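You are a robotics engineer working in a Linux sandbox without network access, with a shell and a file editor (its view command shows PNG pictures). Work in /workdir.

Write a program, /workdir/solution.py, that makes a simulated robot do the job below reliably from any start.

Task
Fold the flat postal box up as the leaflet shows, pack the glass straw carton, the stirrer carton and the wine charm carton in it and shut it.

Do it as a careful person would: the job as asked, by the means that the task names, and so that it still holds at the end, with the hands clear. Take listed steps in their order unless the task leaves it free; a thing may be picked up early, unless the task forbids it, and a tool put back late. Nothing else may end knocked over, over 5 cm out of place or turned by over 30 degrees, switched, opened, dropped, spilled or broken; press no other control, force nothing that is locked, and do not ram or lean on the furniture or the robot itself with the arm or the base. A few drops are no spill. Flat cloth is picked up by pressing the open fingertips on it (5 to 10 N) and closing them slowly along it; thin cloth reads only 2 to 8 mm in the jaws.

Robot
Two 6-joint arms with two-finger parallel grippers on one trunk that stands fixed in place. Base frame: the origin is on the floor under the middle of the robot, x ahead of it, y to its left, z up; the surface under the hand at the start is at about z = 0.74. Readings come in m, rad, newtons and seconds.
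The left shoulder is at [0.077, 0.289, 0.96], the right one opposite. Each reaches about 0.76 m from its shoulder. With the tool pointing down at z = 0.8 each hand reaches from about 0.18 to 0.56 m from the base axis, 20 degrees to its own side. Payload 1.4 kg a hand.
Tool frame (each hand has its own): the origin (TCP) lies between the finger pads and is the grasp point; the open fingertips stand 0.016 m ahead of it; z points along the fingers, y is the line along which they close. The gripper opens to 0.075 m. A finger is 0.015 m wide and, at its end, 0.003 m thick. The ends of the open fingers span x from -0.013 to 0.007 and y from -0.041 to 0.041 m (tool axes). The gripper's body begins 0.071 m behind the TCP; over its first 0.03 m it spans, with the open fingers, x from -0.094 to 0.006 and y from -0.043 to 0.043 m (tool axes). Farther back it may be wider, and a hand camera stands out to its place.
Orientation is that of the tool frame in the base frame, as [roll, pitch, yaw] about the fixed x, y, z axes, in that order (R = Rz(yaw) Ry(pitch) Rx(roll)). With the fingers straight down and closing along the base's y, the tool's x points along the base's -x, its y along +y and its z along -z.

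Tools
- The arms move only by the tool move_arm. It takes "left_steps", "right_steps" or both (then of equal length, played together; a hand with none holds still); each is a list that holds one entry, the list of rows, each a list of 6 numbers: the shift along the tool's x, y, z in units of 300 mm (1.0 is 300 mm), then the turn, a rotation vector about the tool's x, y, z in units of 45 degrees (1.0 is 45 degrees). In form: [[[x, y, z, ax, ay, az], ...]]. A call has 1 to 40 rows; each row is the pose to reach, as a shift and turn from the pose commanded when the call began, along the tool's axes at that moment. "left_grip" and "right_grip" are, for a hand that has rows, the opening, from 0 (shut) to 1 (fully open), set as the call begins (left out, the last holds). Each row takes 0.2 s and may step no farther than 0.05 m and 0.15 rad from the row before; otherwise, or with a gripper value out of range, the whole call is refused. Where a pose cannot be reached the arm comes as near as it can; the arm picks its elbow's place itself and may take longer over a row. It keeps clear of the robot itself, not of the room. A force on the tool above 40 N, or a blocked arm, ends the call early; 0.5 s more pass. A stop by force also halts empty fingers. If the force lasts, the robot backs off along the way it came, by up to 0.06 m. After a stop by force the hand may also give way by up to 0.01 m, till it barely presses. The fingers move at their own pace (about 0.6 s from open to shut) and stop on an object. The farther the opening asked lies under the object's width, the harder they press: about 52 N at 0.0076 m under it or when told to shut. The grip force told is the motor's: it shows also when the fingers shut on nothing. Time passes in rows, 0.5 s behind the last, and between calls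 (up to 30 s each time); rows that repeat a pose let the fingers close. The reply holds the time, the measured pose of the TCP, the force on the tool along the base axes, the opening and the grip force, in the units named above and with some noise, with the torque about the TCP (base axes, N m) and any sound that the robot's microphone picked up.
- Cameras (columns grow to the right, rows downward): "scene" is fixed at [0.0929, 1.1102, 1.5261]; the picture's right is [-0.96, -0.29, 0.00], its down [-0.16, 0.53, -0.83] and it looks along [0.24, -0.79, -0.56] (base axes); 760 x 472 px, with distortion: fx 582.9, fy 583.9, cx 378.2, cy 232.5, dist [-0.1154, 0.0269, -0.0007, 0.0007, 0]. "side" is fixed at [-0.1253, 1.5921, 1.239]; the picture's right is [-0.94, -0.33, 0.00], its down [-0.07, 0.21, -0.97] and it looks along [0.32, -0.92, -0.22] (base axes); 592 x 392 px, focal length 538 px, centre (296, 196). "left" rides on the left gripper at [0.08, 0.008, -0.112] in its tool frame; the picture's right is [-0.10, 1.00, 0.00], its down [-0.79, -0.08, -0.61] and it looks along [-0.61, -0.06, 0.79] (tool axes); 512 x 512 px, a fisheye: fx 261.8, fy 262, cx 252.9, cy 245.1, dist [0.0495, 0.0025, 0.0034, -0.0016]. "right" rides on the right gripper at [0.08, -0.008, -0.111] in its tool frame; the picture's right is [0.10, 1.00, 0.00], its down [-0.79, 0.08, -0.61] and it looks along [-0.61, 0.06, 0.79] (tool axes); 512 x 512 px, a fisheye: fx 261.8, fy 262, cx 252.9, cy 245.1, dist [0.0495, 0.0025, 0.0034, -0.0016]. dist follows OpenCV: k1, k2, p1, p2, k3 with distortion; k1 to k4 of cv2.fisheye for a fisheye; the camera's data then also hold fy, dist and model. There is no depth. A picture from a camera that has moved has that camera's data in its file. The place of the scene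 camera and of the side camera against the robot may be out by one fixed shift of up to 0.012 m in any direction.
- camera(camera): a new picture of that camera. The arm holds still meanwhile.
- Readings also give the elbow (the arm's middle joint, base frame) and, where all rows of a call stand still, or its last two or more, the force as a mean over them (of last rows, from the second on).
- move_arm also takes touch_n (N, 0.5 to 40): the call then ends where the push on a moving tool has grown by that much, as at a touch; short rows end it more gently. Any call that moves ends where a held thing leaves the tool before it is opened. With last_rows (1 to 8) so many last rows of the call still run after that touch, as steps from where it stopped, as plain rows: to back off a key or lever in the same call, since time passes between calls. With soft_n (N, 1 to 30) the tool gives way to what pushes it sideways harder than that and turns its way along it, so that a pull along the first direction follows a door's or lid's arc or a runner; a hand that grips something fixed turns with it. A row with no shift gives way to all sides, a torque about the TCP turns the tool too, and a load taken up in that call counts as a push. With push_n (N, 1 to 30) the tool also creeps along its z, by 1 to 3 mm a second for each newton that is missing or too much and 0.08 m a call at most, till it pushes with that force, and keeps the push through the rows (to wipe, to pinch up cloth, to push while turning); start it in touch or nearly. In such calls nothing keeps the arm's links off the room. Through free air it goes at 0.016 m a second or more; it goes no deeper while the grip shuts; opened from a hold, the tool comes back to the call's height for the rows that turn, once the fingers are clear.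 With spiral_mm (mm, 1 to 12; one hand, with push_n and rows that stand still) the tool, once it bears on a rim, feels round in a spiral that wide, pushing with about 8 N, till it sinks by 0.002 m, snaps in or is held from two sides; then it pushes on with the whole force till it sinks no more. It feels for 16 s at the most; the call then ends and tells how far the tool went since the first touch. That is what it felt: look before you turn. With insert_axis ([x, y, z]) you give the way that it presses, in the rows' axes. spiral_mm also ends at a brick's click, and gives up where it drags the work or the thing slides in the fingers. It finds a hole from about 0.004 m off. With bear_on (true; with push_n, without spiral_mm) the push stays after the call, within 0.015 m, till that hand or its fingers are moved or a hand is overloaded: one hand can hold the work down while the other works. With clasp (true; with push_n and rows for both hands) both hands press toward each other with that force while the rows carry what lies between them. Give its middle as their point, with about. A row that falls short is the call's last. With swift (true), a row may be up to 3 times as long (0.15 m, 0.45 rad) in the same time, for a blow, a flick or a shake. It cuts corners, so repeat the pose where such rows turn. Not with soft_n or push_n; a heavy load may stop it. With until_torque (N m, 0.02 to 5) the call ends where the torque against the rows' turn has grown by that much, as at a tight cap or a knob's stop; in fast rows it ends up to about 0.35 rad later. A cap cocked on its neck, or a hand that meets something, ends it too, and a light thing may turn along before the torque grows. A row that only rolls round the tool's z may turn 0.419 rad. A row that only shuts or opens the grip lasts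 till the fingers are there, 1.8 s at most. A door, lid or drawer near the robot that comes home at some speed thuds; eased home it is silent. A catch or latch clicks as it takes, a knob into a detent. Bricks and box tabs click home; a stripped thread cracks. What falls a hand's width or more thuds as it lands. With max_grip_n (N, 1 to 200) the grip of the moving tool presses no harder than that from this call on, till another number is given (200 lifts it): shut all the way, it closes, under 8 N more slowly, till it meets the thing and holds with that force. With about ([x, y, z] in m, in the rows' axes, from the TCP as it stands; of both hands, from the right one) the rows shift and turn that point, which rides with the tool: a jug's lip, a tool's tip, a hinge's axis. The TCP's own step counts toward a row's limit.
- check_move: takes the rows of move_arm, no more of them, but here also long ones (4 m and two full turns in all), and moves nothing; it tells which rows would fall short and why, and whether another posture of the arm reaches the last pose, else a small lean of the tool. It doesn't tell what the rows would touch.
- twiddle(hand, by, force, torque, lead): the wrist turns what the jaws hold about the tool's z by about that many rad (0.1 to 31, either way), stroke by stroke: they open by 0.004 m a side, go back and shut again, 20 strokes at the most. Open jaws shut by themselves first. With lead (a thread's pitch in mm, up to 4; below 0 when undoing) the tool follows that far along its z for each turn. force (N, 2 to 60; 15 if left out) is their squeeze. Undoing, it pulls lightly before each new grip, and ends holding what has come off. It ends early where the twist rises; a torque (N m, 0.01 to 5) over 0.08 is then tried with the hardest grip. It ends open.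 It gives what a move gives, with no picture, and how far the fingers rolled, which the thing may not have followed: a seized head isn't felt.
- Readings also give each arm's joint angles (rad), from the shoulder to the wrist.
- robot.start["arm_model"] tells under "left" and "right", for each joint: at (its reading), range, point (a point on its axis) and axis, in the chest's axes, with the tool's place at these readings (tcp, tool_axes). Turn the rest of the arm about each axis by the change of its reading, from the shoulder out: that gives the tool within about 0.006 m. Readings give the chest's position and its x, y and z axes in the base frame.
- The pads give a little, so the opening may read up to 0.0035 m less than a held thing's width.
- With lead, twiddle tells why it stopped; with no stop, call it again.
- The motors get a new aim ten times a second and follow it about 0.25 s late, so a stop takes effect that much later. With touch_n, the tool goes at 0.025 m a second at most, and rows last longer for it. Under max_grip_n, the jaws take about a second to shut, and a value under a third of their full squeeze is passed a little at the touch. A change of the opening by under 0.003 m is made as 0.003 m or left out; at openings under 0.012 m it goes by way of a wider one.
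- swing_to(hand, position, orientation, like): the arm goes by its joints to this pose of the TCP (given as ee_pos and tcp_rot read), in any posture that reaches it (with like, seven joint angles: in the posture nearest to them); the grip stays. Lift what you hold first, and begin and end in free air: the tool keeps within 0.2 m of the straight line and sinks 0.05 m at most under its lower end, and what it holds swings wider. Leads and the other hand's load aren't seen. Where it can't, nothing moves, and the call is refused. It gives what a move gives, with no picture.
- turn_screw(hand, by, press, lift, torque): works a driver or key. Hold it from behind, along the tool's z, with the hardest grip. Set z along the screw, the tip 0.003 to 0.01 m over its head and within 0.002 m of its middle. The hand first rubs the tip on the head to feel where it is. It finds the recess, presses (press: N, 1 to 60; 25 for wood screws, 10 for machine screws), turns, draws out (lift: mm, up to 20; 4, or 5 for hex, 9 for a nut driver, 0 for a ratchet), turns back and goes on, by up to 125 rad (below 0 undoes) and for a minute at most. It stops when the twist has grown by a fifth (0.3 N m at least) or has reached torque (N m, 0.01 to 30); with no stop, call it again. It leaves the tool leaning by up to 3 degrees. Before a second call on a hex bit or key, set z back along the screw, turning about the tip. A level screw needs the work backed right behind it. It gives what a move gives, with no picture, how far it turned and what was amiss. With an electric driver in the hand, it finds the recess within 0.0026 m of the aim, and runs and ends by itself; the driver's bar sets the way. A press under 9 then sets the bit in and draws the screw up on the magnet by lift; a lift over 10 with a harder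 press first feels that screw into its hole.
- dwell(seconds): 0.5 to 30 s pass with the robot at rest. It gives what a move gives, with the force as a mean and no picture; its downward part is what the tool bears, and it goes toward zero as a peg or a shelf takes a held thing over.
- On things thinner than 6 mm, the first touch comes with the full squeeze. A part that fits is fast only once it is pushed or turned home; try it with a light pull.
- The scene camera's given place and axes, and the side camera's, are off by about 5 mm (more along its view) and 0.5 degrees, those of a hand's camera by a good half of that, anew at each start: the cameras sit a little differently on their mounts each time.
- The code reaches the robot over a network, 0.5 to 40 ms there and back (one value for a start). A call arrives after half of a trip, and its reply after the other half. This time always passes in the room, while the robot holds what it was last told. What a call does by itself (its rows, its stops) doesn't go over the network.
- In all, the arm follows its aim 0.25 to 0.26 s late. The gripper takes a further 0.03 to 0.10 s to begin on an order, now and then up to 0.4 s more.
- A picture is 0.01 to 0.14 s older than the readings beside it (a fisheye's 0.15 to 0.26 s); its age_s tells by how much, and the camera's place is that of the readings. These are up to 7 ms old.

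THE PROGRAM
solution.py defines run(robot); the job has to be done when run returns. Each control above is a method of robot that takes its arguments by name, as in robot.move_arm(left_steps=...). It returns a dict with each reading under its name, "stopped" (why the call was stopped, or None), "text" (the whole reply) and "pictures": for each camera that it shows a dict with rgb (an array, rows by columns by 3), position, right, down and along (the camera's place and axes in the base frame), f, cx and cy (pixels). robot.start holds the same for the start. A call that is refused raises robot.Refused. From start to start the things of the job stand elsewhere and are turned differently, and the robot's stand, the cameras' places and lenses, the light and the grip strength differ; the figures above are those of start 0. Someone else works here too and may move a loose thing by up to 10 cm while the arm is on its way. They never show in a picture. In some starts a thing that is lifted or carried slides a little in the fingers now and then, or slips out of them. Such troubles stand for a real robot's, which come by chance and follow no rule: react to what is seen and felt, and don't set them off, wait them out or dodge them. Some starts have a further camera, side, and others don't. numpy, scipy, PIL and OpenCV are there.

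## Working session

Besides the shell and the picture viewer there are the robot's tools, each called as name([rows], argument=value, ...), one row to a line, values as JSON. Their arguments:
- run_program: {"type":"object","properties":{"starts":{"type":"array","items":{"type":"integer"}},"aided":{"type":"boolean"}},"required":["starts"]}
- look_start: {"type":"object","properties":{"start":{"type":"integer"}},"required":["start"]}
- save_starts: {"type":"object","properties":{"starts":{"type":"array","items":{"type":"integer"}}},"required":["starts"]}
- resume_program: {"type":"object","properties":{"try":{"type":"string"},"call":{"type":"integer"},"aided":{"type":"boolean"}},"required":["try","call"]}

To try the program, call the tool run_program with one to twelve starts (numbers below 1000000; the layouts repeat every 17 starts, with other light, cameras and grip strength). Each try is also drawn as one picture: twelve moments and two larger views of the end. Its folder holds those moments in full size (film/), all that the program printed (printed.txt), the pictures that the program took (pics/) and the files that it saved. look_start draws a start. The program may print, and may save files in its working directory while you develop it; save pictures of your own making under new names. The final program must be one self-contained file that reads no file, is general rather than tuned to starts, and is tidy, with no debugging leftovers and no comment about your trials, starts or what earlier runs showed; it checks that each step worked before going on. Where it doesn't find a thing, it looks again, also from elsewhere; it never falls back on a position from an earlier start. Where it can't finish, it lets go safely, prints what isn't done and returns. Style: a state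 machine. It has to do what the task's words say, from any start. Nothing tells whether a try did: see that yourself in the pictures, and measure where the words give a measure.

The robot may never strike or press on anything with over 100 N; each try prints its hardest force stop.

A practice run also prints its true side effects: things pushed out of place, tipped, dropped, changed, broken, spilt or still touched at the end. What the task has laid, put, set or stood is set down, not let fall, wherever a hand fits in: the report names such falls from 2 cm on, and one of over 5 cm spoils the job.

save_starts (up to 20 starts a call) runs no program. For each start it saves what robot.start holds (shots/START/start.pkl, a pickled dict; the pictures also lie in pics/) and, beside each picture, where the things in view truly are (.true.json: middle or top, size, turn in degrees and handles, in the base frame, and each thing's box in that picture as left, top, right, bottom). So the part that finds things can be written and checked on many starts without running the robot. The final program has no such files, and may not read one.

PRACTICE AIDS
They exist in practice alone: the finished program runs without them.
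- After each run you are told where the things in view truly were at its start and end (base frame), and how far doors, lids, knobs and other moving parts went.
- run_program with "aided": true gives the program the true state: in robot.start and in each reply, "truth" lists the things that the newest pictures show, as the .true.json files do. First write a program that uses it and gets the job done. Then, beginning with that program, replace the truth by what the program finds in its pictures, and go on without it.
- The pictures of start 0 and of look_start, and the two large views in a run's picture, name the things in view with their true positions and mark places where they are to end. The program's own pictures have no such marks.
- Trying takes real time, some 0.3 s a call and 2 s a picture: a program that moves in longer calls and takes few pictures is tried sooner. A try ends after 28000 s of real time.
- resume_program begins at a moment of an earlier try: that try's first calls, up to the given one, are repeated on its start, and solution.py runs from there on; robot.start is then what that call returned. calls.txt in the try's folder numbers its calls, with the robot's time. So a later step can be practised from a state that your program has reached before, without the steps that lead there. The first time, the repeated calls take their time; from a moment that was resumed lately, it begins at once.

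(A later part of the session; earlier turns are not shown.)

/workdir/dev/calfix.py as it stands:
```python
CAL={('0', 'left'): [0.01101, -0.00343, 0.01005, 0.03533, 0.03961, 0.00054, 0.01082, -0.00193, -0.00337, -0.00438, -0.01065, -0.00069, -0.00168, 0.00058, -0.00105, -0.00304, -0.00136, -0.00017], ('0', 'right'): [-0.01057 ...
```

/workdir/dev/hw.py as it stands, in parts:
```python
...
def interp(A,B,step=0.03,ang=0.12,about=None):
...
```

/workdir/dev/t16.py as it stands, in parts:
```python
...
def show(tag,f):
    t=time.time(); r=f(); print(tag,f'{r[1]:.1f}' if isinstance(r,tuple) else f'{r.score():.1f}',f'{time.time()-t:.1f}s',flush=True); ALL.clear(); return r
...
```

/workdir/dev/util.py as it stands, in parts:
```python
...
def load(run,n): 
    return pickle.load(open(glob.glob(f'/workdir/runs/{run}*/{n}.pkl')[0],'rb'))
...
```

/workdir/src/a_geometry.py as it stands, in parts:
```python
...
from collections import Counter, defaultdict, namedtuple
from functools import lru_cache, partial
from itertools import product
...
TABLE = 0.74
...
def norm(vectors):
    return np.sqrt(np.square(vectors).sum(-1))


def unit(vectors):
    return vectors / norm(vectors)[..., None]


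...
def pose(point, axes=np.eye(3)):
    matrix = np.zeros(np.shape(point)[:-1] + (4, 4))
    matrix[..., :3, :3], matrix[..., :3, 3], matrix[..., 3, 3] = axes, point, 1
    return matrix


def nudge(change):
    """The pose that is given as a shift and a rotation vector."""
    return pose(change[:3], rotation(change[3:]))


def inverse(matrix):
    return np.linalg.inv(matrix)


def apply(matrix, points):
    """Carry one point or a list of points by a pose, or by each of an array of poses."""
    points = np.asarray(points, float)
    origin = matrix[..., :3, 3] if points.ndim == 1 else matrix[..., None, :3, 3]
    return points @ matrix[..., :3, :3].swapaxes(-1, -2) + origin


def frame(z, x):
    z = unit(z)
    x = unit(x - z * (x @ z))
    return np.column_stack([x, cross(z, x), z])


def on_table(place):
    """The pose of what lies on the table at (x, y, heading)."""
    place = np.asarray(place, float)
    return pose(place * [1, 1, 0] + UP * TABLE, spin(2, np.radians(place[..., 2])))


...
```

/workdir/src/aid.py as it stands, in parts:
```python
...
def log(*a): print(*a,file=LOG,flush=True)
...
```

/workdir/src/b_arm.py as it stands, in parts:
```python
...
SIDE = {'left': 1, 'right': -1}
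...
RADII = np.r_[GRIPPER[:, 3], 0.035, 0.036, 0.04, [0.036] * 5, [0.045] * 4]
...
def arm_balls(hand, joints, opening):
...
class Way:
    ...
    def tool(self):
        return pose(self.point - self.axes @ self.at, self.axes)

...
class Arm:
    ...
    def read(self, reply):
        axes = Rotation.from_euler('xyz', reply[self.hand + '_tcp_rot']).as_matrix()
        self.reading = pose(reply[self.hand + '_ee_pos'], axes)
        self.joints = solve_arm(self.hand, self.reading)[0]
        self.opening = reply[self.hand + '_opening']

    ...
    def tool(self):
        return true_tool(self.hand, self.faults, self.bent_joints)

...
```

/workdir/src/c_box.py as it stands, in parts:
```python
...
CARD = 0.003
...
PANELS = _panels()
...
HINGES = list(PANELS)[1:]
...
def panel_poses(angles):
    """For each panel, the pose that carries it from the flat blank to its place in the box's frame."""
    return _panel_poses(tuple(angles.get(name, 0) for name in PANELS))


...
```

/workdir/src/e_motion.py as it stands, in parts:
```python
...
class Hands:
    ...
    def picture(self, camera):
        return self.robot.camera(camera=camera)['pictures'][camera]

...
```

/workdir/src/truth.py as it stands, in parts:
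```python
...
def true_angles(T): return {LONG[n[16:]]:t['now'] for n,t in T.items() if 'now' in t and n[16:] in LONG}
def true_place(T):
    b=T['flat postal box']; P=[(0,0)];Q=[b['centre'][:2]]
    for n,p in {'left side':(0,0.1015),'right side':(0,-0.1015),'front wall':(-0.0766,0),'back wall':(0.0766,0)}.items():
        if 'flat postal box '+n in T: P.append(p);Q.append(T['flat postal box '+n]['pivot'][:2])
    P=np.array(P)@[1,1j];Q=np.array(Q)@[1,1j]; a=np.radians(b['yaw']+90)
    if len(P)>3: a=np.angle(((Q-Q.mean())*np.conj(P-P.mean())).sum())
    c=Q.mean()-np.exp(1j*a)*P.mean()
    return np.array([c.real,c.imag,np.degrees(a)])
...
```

View /workdir/v/a.png

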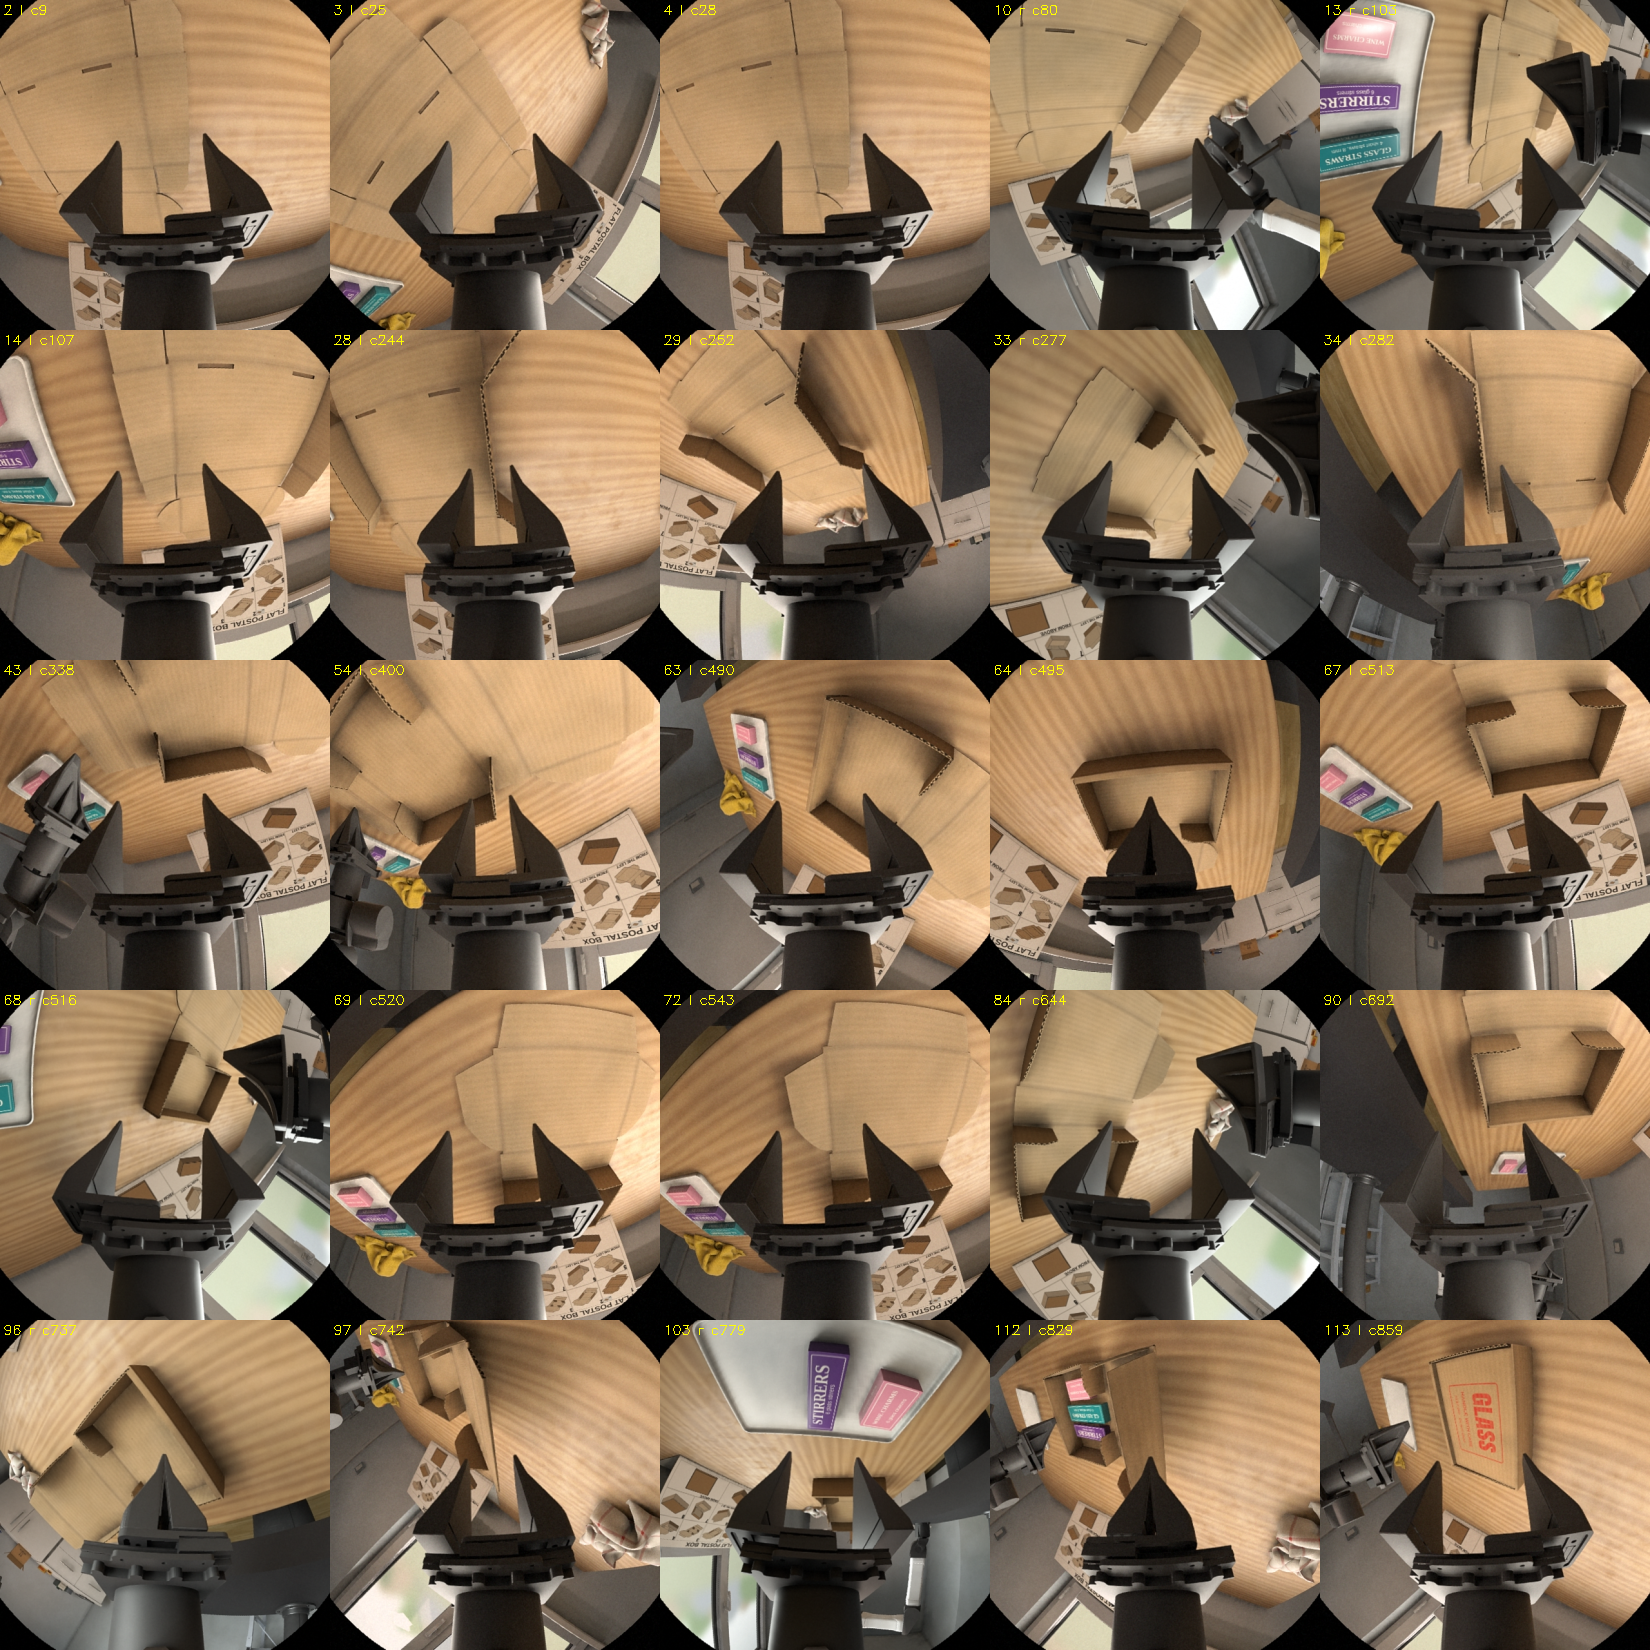

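```bash
cd /workdir/dev; cat fit.py; cat cal6.py | cut -c1-260
```

```text
from scipy.ndimage import gaussian_filter1d
# ---- straight pieces of the flat blank that show in a picture
def flat_lines():
    half=[(-0.188,0),(-0.188,0.040),(-0.191,0.042),(-0.191,0.072),(-0.188,0.074),(-0.188,0.0975),(-0.1363,0.0985),None,
          (-0.132,0.1035),(-0.132,0.1425),(-0.112,0.1535),(-0.0732,0.1535),(-0.0732,0.1548),(0.0732,0.1548),(0.0732,0.1535),(0.112,0.1535),(0.132,0.1425),(0.132,0.108),None,
          (0.143,0.112),(0.156,0.125),(0.171,0.135),(0.187,0.142),(0.249,0.142),(0.266,0.097),None,(0.273,0.090),(0.318,0.078),(0.318,0)]
    L=[(a,b,0) for a,b in zip(half,half[1:]) if a and b and np.hypot(a[0]-b[0],a[1]-b[1])>0.01]
    L+=[((u,0),(u,v),1) for u,v in ((-0.0766,0.034),(0.0766,0.098),(0.1297,0.095),(0.273,0.088),(-0.133,0.096))]
    L+=[((-0.07,0.1015),(0.07,0.1015),1),((0.138,0.097),(0.264,0.097),1),((-0.0732,0.106),(-0.0732,0.15),1),((0.0732,0.106),(0.0732,0.15),1)]
    L+=[((b[0],-b[1]),(a[0],-a[1]),k) for a,b,k in L]
    A=[];Bb=[];K=[]
    for a,b,k in L:
        a,b=np.array(a),np.array(b); n=max(1,int(round(np.linalg.norm(b-a)/0.016)))
        for i in range(n): A.append(a+(b-a)*(i+0.1)/n); Bb.append(a+(b-a)*(i+0.9)/n); K.append(k)
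    return np.array(A),np.array(Bb),np.array(K)
FA,FB,FK=flat_lines()
def features(rgb):
    im=rgb.astype(np.float32)+3; L=np.log(im); lum=np.log(im.mean(2))
    s=cv2.GaussianBlur(L,(0,0),1.0); rg=s[...,0]-s[...,1]; gb=s[...,1]-s[...,2]
    ok=((s[...,0]-s[...,2]>0.25)&(rg>0.06)&(rg<0.5)&(gb<0.75)&(s.mean(2)>np.log(45))).astype(np.uint8)
    ok=cv2.morphologyEx(ok,cv2.MORPH_CLOSE,np.ones((5,5),np.uint8)); ok=cv2.erode(ok,np.ones((5,5),np.uint8))
    return np.dstack([lum,L[...,0]-L[...,1],L[...,1]-L[...,2],ok.astype(np.float32)])
def profiles(feat,pa,pb,R,step=0.5):
    t=pb-pa; n=np.stack([t[:,1],-t[:,0]],-1); n/=np.linalg.norm(n,axis=1,keepdims=True)+1e-9
    off=np.arange(-R,R+1e-6,step); s=np.linspace(0,1,7)
    uv=(pa[:,None,None]+t[:,None,None]*s[None,:,None,None]+n[:,None,None]*off[None,None,:,None]).astype(np.float32)
    uv=uv.reshape(-1,len(off),2)
    p=cv2.remap(feat,uv[...,0],uv[...,1],cv2.INTER_LINEAR).reshape(len(pa),7,len(off),4)
    return p.mean(1),n,off
def flat_response(cam,feat,B,R):
    out=np.stack([-(FB-FA)[:,1],(FB-FA)[:,0]],-1); out/=np.linalg.norm(out,axis=1,keepdims=True)
    c=app(inv(B),cam.pos); facing=((c[:2]-FA)*out).sum(1)>0
    w=np.where((FK==0)&facing,CARD/2,CARD)
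    a,b=np.c_[FA,w],np.c_[FB,w]; mid=(a+b)/2
    pa,pb=cam.project(app(B,a)),cam.project(app(B,b))
    p,n,off=profiles(feat,pa,pb,R)
    px=((cam.project(app(B,mid+np.c_[out,0*w]*0.001))-cam.project(app(B,mid)))*n).sum(1)
    ok=p[...,3]>0.99
    step=gaussian_filter1d(p[...,1],2.4,axis=1,order=1)*2.4*2.5*np.sign(px)[:,None]
    r=np.tanh(step/0.05)
    for lo,hi,s in ((0,0.6,2.4),(0.6,1.1,3.6),(1.1,2,6),(2,99,10)):
        m=(FK==1)&(np.abs(px)>=lo)&(np.abs(px)<hi)
        if m.any(): r[m]=np.tanh(gaussian_filter1d(p[m,:,0],s,axis=1,order=2,truncate=5)*s*s/0.04)
    return mid,n,off,np.where(ok,r,0),ok,px
def moved(B,d,about):
    R=rotvec(d[3:6]); return pose(about+d[:3]-R@about,R)@B
def climb(J,off,resp,sigma,rng,rounds=5,n=500):
    """the change of the parameters under which the pieces, moved by J, meet the most response"""
    idx=np.arange(len(J)); mean=np.zeros(len(sigma)); Lc=np.diag(sigma); st=off[1]-off[0]
    for k in range(rounds):
        d=mean+rng.standard_normal((n,len(sigma)))@Lc.T; d[0]=mean
        spread=np.sqrt(np.median(((J@Lc)**2).sum(1))); blur=max(0.5,0.22*spread)
        r=gaussian_filter1d(np.maximum(resp,0)**2,blur/st,axis=1,mode='constant')*np.sqrt(1+(blur/1.5)**2)
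        i=np.clip(np.rint((d@J.T-off[0])/st).astype(int),0,len(off)-1)
        sc=r[idx,i].sum(1)-0.5*((d/sigma)**2).sum(1)
        top=d[np.argsort(-sc)[:n//16]]; mean=top[:n//40].mean(0)
        Lc=np.linalg.cholesky(0.8*np.cov(top.T)+0.08*Lc@Lc.T)
    return mean
def peaks(off,resp,centre,win):
    g=resp*np.exp(-0.5*((off[None]-centre[:,None])/win)**2); i=np.clip(g.argmax(1),1,len(off)-2); k=np.arange(len(i))
    for _ in range(4): i=np.clip(i+np.argmax(np.stack([resp[k,i-1],resp[k,i]+1e-9,resp[k,i+1]]),0)-1,1,len(off)-2)
    a,b,c=resp[k,i-1],resp[k,i],resp[k,i+1]
    return off[i]+np.clip(0.5*(a-c)/np.minimum(a-2*b+c,-1e-6),-1,1)*(off[1]-off[0]),b
def fit_flat(cam,B,sigma,about,seed=0):
    feat=features(cam.rgb); rng=np.random.default_rng(seed); sigma=np.array(sigma); B0=B
    def lin(B,R):
        mid,n,off,resp,ok,px=flat_response(cam,feat,B,R); p0=cam.project(app(B,mid))
        J=np.stack([((cam.project(app(moved(B,e*1e-4,about),mid))-p0)*n).sum(1)/1e-4 for e in np.eye(6)],1)
        return J,off,resp,ok,px
    for R,sc in ((45,1),(20,0.35),(10,0.12)):
        J,off,resp,ok,px=lin(B,R); m=ok.any(1)
        B=moved(B,climb(J[m],off,resp[m],sigma*sc,rng),about)
    for win in (3,2,1.5,1.5):
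        J,off,resp,ok,px=lin(B,16); e,s=peaks(off,resp,np.zeros(len(J)),win); seen=ok[:,len(off)//2]
        d=np.zeros(6)
        for _ in range(4):
            w=seen*np.clip(s,0,1)**2/(1+((e-J@d)/0.8)**2)**2/0.5**2
            H=J.T@(J*w[:,None])+np.diag(1/sigma**2); d=np.linalg.solve(H,J.T@(w*e))
        B=moved(B,d,about)
    good=seen&(s>0.25)&(np.abs(e-J@d)<1.5)
    return B,H,good.sum(),seen.sum(),np.where(good,(e-J@d)/px,np.nan)
from cal3 import *
exec(open('arm.py').read())
def calib(O):
    x=ARM_MEAN.copy()
    for it in range(5):
        A=[np.diag(1/ARM_SIGMA)];Y=[(ARM_MEAN-x)/ARM_SIGMA];RR=[]
        for o in O:
            c=np.array(o['cam']['position']); q=bent(o['h'],o['q'],np.tanh(o['lag']/0.003))
            def f(x):
                E=real_pose(o['h'],x,q)@small(x[12:])@inv(o['Tt']); return np.r_[app(E,c)-c,logrot(E[:3,:3])]
            r=f(x); J=np.stack([(f(x+e*1e-5)-r)/1e-5 for e in np.eye(18)],1)
            W=np.linalg.cholesky(np.linalg.inv(np.linalg.inv(o['H'])*4+np.diag([0.0004**2]*3+[0.0005**2]*3))).T
            A.append(W@J);Y.append(-W@r); RR.append(r[:3]+np.cross(r[3:],o['Tm'][:3,3]-c))
        x=x+np.linalg.lstsq(np.vstack(A),np.concatenate(Y),rcond=None)[0]
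    return x,np.array(RR)
def tips(rgb,guess):
    g=np.log(rgb.astype(np.float32).mean(2)+3); out=[]
    for u,v in guess:
        w=cv2.getRectSubPix(g,(41,41),(float(round(u)),float(round(v)+8))); w=cv2.resize(np.exp(w),None,fx=5,fy=5,interpolation=cv2.INTER_CUBIC)
        lo,hi=np.percentile(w,5),np.percentile(w[:80],50)
        if hi<2*lo: return None
        n,lab=cv2.connectedComponents(np.uint8(w<(lo+hi)/2)); k=np.bincount(lab[-1][lab[-1]>0],minlength=1).argmax()
        ys,xs=np.nonzero(lab==k)
        if k==0 or ys.min()==0: return None
        top=np.sort(ys)[:150].mean(); m=np.abs(ys-top-8)<8
        out.append([(xs[m].mean()-102)/5+round(u),(top-102)/5+round(v)+8])
    return np.array(out)
CAL={}
for run in ('010_start0','010_start13','010_start9'):
    for h in SIDE:
        O=[o for o in out if o['run']==run and o['h']==h and o['g']>70 and o['i']<26]
        x,RR=calib(O); CAL[run[9:],h]=x
        uv=[]
        for o in O:
            p=load(run,f"{h}{o['i']:02d}")['p']; cam=Cam(p); t=tips(p['rgb'],cam.project(app(o['Tm'],[[0.006,-0.039,0.016],[0.006,0.039,0.016]])))
            if t is not None: uv.append(t)
        m=np.median(uv,0); M=small(x[12:])@inv(o['Tm']); d=cam.rays(m)@M[:3,:3].T; c=app(M,cam.pos); P=c+d*((0.016-c[2])/d[:,2])[:,None]
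        print(run,h,RR.std(0)*1e3,'mount',x[12:]*1e3,len(uv),np.median(np.abs(uv-m),0).ravel(),'tips',P[:,:2].ravel()*1e3)
open('calfix.py','w').write('CAL='+repr({k:np.round(v,5).tolist() for k,v in CAL.items()})+'\n')
```

```bash
cd /workdir; python3 - <<'EOF'
import cv2,numpy as np
T=[cv2.resize(cv2.imread(sorted(__import__('glob').glob(f'shots/{s}/pics/*scene.png'))[0]),(570,354),interpolation=cv2.INTER_AREA) for s in (0,3,5,6,8,11,12,14,16)]
cv2.imwrite('v/a.png',np.vstack([np.hstack(T[i:i+3]) for i in (0,3,6)]))
EOF
```

```text
(no output)
```

View /workdir/v/a.png

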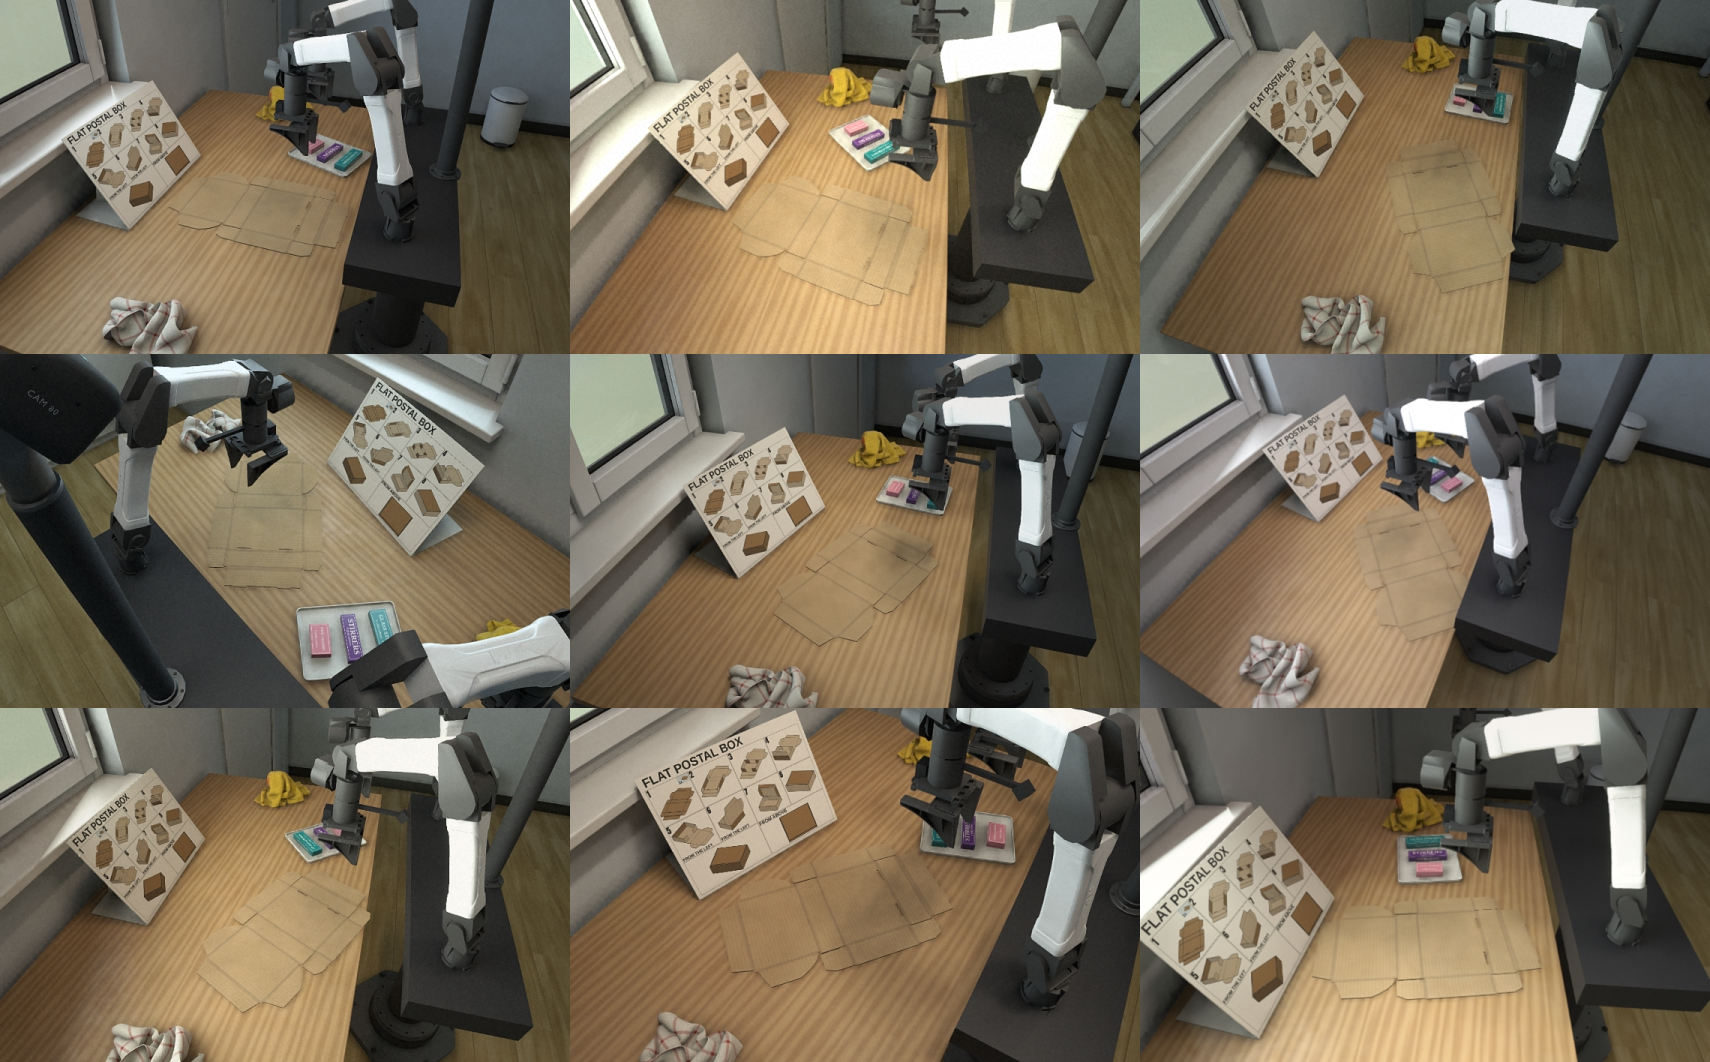

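```bash
cd /workdir/src; cat > d1_camera.py <<'EOF'
# ======================================================================== pictures

LENS = np.array([0.08, 0, -0.112])


class Camera:
    """Where a picture was taken from, and how its lens maps space."""

    def __init__(self, picture):
        self.pose = pose(picture['position'], frame(np.array(picture['along']), np.array(picture['right'])))
        self.focus = np.array([picture['f'], picture.get('fy', picture['f'])])
        self.centre = np.array([picture['cx'], picture['cy']])
        self.fisheye = picture.get('model') == 'fisheye'
        self.distortion = np.array(picture.get('dist', np.zeros(5)))

    @property
    def eye(self):
        return self.pose[:3, 3]

    def project(self, points):
        x, y, z = np.moveaxis((points - self.eye) @ self.pose[:3, :3], -1, 0)
        k, radius = self.distortion, np.hypot(x, y) + 1e-9
        if self.fisheye:
            angle = np.arctan2(radius, z)
            scale = angle * np.polyval([*k[::-1], 1], angle ** 2) / radius
        else:
            z = np.maximum(z, radius / 1.5)
            scale = np.polyval([k[4], k[1], k[0], 1], (radius / z) ** 2) / z
        return np.stack([x * scale, y * scale], -1) * self.focus + self.centre


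def sample(image, pixels):
    """The image's values at pixels (..., 2); 0 outside it."""
    flat = pixels.reshape(-1, 2).astype(np.float32)
    rows = np.resize(flat, (len(flat) // 1000 + 1, 1000, 2))
    values = cv2.remap(image, rows, None, cv2.INTER_LINEAR)
    return values.reshape(-1, *image.shape[2:])[:len(flat)].reshape(pixels.shape[:-1] + image.shape[2:])
EOF
cat > voff.py <<'EOF'
import pickle,sys,time,glob
for _f in 'a_geometry b_arm c_box d_room d1_camera truth'.split(): exec(open(f'/workdir/src/{_f}.py').read())
exec(open('/workdir/dev/calfix.py').read())
np.set_printoptions(precision=3,suppress=True,linewidth=200)
def events(run): return pickle.load(open(f'/workdir/runs/{run}/events.pkl','rb'))
def sees(run): return [e for e in events(run) if e[0]=='see']
def rgb_of(e): return np.ascontiguousarray(cv2.imdecode(e[2]['rgb'],1)[...,::-1])
def arm_of(e,h):
    a=object.__new__(Arm); vars(a).update(e[3]['arms'][h]); return a
def true_cam(e):
    c=Camera(e[2]); a=arm_of(e,e[1]); c.pose=a.tool@nudge(a.faults[12:])@inverse(a.reading)@c.pose; return c
def truth_of(e):
    T=e[3]['seen']; return on_table(true_place(T)),{**{n:0 for n in HINGES},**true_angles(T)}
def grid(T,cols,name='a'):
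    T=list(T)
    while len(T)%cols: T.append(T[0]*0)
    cv2.imwrite(f'/workdir/v/{name}.png',np.vstack([np.hstack(T[i:i+cols]) for i in range(0,len(T),cols)]))
def wire(im,cam,box,angles,k=2,col=(255,255,0),zs=(CARD/2,)):
    for p,M in zip(PANELS.values(),box@panel_poses(angles)):
        for a,b in zip(p.outline,np.roll(p.outline,-1,0)):
            L=np.linspace(a,b,int(norm(b-a)/0.006)+2)
            for z in zs:
                for u in cam.project(apply(M,np.c_[L,np.full(len(L),z)])): cv2.circle(im,tuple(np.int32((u*k+(k-1)/2)*16)),12,col,-1,cv2.LINE_AA,4)
    return im
def big(e,k=2): return cv2.resize(cv2.imdecode(e[2]['rgb'],1),None,fx=k,fy=k,interpolation=cv2.INTER_CUBIC)
EOF
cat > v1.py <<'EOF'
exec(open('/workdir/src/voff.py').read())
E=sees('092_start13')
grid([wire(big(E[i]),true_cam(E[i]),*truth_of(E[i]))[:620,100:1000] for i in (2,34,63,64)],2)
EOF
python3 v1.py
```

```text
(no output)
```

View /workdir/v/a.png

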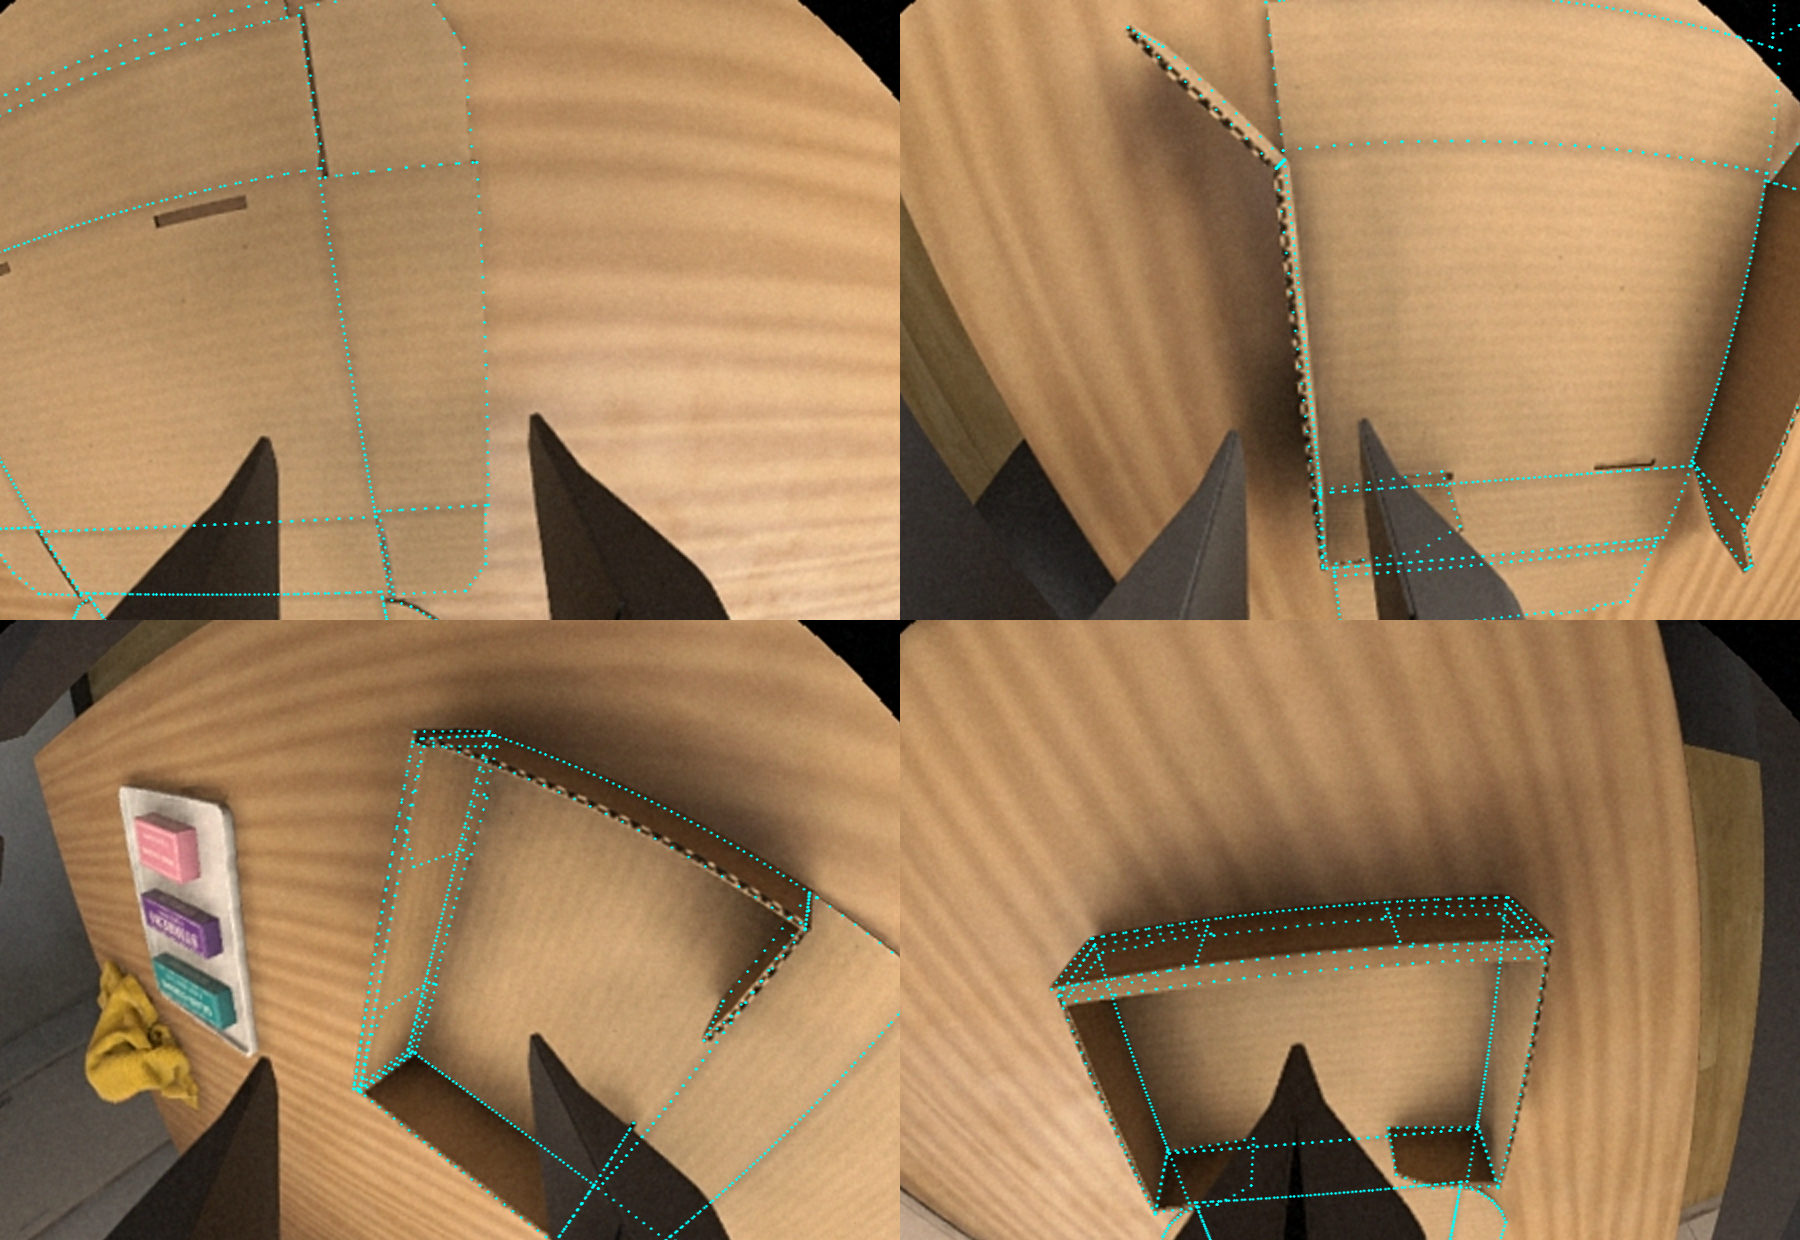

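```bash
cd /workdir/src; cat > v2.py <<'EOF'
exec(open('/workdir/src/voff.py').read())
T=[]
def feats(rgb):
    L=np.log(cv2.GaussianBlur(rgb.astype(np.float32),(0,0),1.0)+4); return L.mean(2),L[...,0]-L[...,1],L[...,1]-L[...,2]
def g(x,a,b): return cv2.applyColorMap(np.uint8(np.clip((x-a)/(b-a),0,1)*255),cv2.COLORMAP_TURBO)
rows=[]
for run,i in (('092_start13',63),('091_start0',12),('092_start9',14),('084_start0',40)):
    e=sees(run)[i]; rgb=rgb_of(e); l,rg,gb=feats(rgb)
    rows+=[cv2.resize(x,(400,400),interpolation=cv2.INTER_AREA) for x in (rgb[...,::-1],g(l,2.5,5.6),g(rg,0,0.6),g(gb,0,1.0))]
grid(rows,4)
EOF
python3 v2.py
```

```text
(no output)
```

View /workdir/v/a.png

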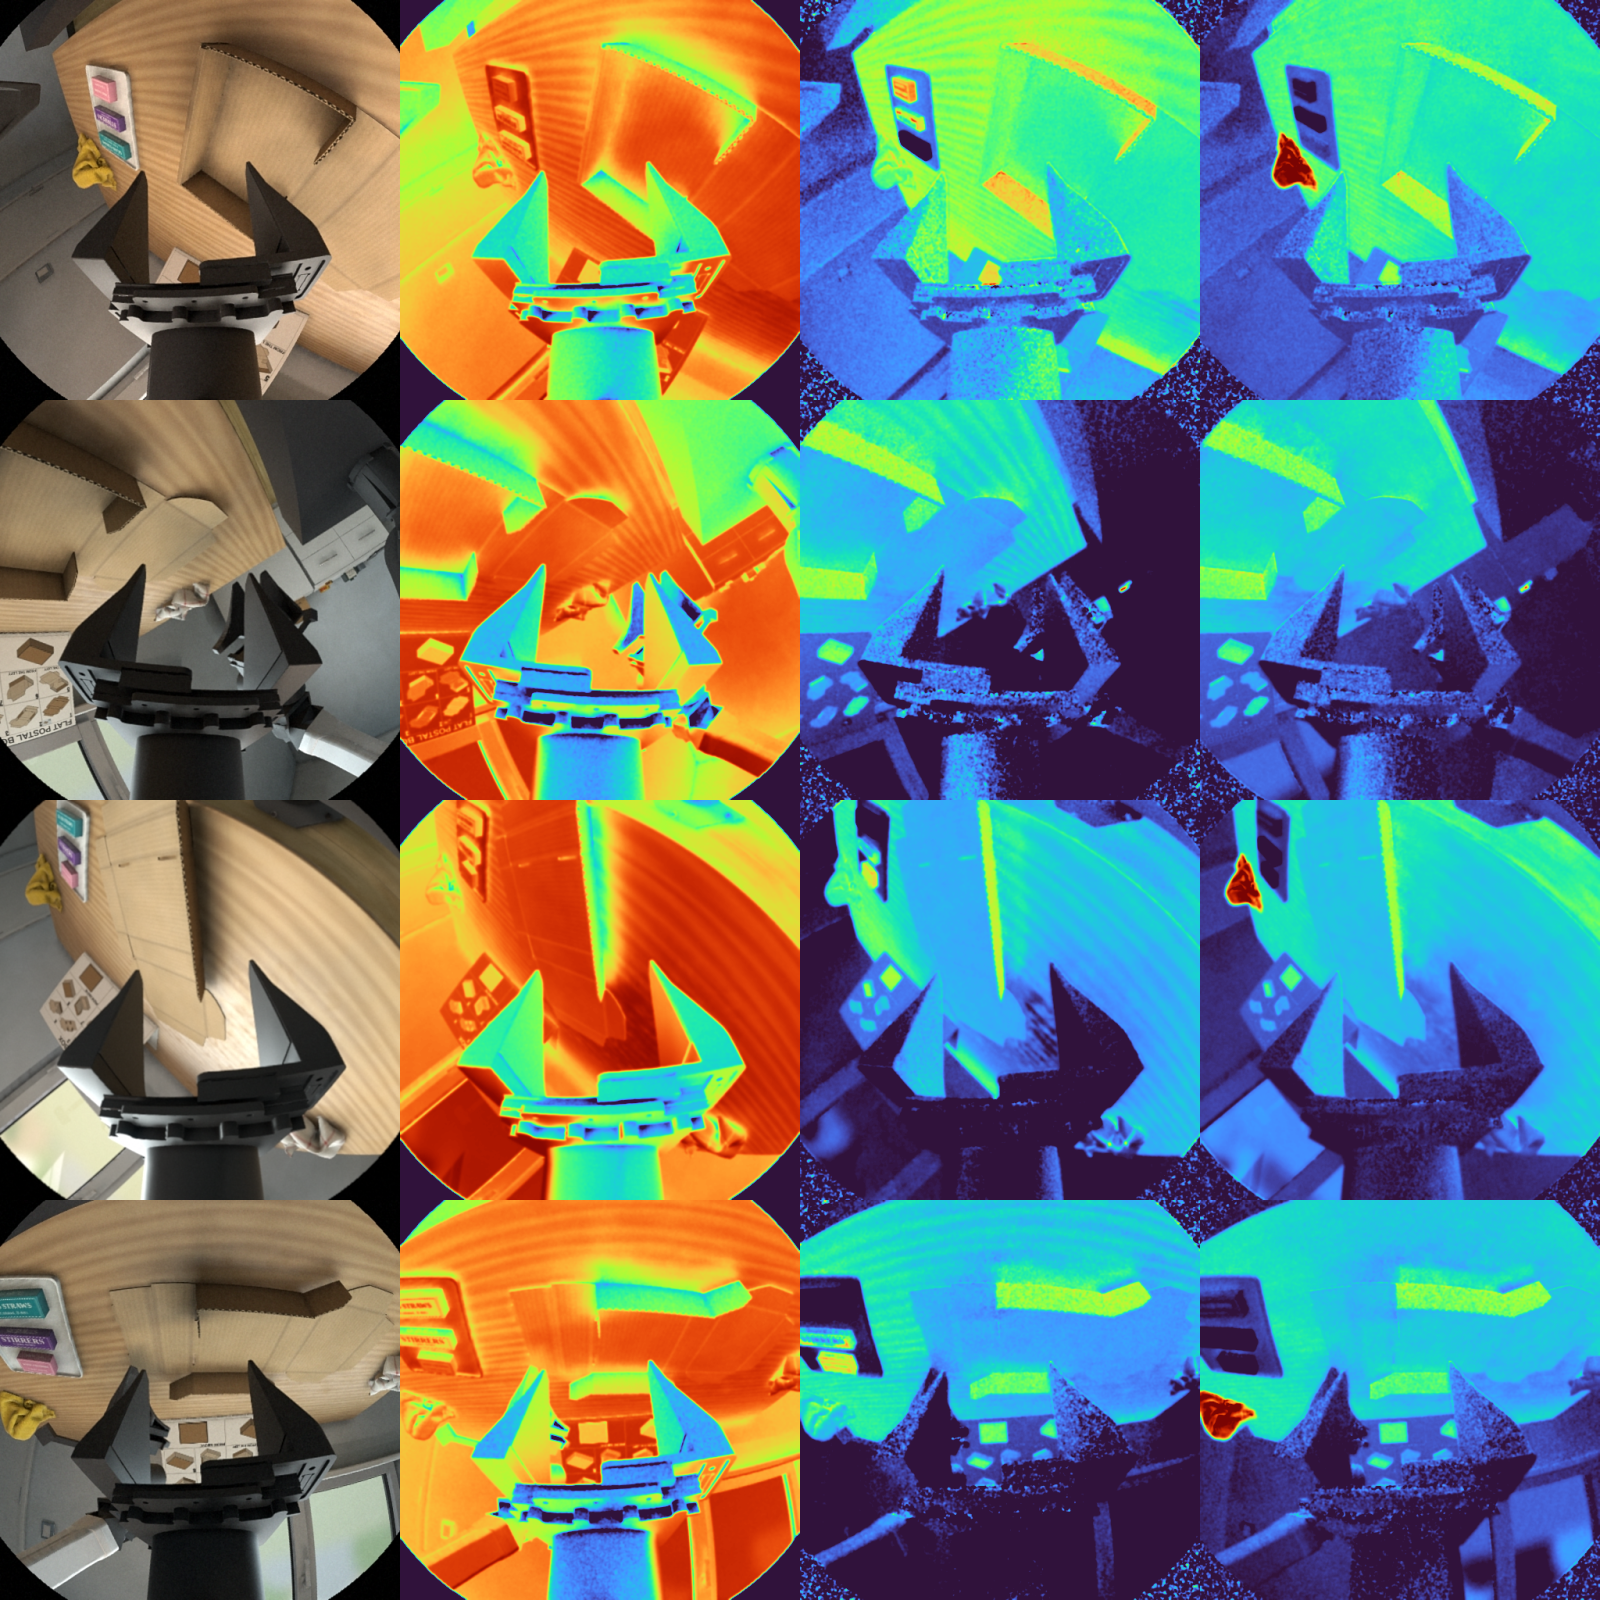

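```bash
cd /workdir/src; cat > d1_camera.py <<'EOF'
# ======================================================================== pictures

LENS = np.array([0.08, 0, -0.112])
CARD_TINT = np.array([0.22, 0.4])


def sample(image, pixels):
    """The image's values at pixels (..., 2); 0 outside it."""
    flat = pixels.reshape(-1, 2).astype(np.float32)
    values = cv2.remap(image, np.resize(flat, (len(flat) // 500 + 1, 500, 2)), None, cv2.INTER_LINEAR)
    return values.reshape(-1, *image.shape[2:])[:len(flat)].reshape(pixels.shape[:-1] + image.shape[2:])


def blur(image, sigma):
    return cv2.GaussianBlur(image.astype(np.float32), (0, 0), sigma)


def shrunk(mask, pixels):
    return cv2.erode(np.uint8(mask), cv2.getStructuringElement(cv2.MORPH_ELLIPSE, (2 * pixels + 1,) * 2)) > 0


def grown(mask, pixels):
    return ~shrunk(~mask, pixels)


class View:
    """A picture, the pose of its camera, and what its pixels show.

    `shade` is the logarithm of brightness. `tint` holds the logarithms of red over green and of green over blue,
    freed of the camera's cast.
    """

    def __init__(self, picture, correction, arms):
        self.given = pose(picture['position'], frame(np.array(picture['along']), np.array(picture['right'])))
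        self.pose = correction @ self.given
        self.focus = np.array([picture['f'], picture.get('fy', picture['f'])])
        self.centre = np.array([picture['cx'], picture['cy']])
        k = picture.get('dist', np.zeros(5))
        if picture.get('model') == 'fisheye':
            self.angles = np.linspace(0, 1.6, 200)
            self.radii = self.angles * np.polyval([*k[::-1], 1], self.angles ** 2)
        else:
            self.angles = np.linspace(0, 0.9, 200)
            self.radii = np.tan(self.angles) * np.polyval([k[4], k[1], k[0], 1], np.tan(self.angles) ** 2)
        self.rgb = picture['rgb'].astype(np.float32) + 4
        self.open = ~self.covered(arms) & grown(blur(self.rgb.max(2), 2) > 22, 1)
        self.shade, self.tint = np.log(self.rgb.mean(2)), -np.diff(np.log(blur(self.rgb, 0.8)))
        spots = self.project(np.mgrid[0.25:0.6:30j, -0.05:0.45:30j, TABLE:TABLE:1j].reshape(3, -1).T)
        spots = spots[self.shows(self.open, spots)]
        if len(spots):
            self.tint -= np.float32(np.median(sample(self.tint, spots), 0) - CARD_TINT)

    @property
    def eye(self):
        return self.pose[:3, 3]

    def project(self, points):
        local = (points - self.eye) @ self.pose[:3, :3]
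        aside = norm(local[..., :2]) + 1e-9
        radius = np.interp(np.arctan2(aside, local[..., 2]), self.angles, self.radii)
        return local[..., :2] * (radius / aside)[..., None] * self.focus + self.centre

    def rays(self, pixels):
        aside = (pixels - self.centre) / self.focus
        radius = norm(aside)[..., None] + 1e-9
        angle = np.interp(radius, self.radii, self.angles)
        return np.concatenate([aside / radius * np.sin(angle), np.cos(angle)], -1) @ self.pose[:3, :3].T

    def on_level(self, pixels, height):
        rays = self.rays(pixels)
        return self.eye + rays * (height - self.eye[2]) / np.minimum(rays[..., 2:], -0.01)

    @staticmethod
    def shows(mask, pixels):
        return sample(np.uint8(mask), pixels) > 0

    def covered(self, arms):
        """The pixels that the arms hide."""
        height, width = self.rgb.shape[:2]
        balls = np.vstack([arm_balls(arm.hand, arm.joints + arm.faults[:6], arm.opening) for arm in arms]) - self.eye
        radii = np.tile(RADII, len(arms)) + 0.002 + 0.025 * norm(balls)
        far = norm(balls) > radii + 0.005
        rays = self.rays(np.stack(np.meshgrid(np.arange(1.5, width, 4), np.arange(1.5, height, 4)), -1))
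        inside = (rays @ unit(balls[far]).T - np.sqrt(1 - (radii / norm(balls))[far] ** 2)).max(-1)
        return cv2.resize(inside, (width, height)) > 0

    @cached_property
    def brown(self):
        """The pixels that show card or wood."""
        red, yellow = np.moveaxis(blur(self.tint, 1), -1, 0)
        return self.open & (red + yellow > 0.33) & (red > 0.04) & (yellow > 0.15) & (yellow < 2 * red + 0.3)
EOF
sed -i 's/from functools import lru_cache, partial/from functools import cached_property, lru_cache, partial/' a_geometry.py
cat >> voff.py <<'EOF'
def view_of(e):
    arms=[arm_of(e,h) for h in SIDE]; C=np.eye(4)
    if e[1] in SIDE: a=arm_of(e,e[1]); C=a.tool@nudge(a.faults[12:])@inverse(a.reading)
    return View({**e[2],'rgb':rgb_of(e)},C,arms)
def tinted(v):
    im=np.uint8(np.clip(v.rgb-4,0,255))[...,::-1].copy(); im[~v.open]=im[~v.open]//2+np.uint8([0,0,110]); m=v.open&~v.brown; im[m]=im[m]//2+np.uint8([120,0,0]); return im
EOF
cat > v2.py <<'EOF'
exec(open('/workdir/src/voff.py').read())
T=[]
for run,I in (('092_start13',(63,13,43,112)),('091_start0',(12,30,36,44)),('092_start9',(14,5,9,17))):
    E=sees(run)
    for i in I:
        t=time.time(); v=view_of(E[i]); T.append(cv2.resize(tinted(v),(420,420))); t=time.time()-t
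print(t); grid(T,4)
EOF
python3 v2.py
```

```text
0.05491995811462402
```

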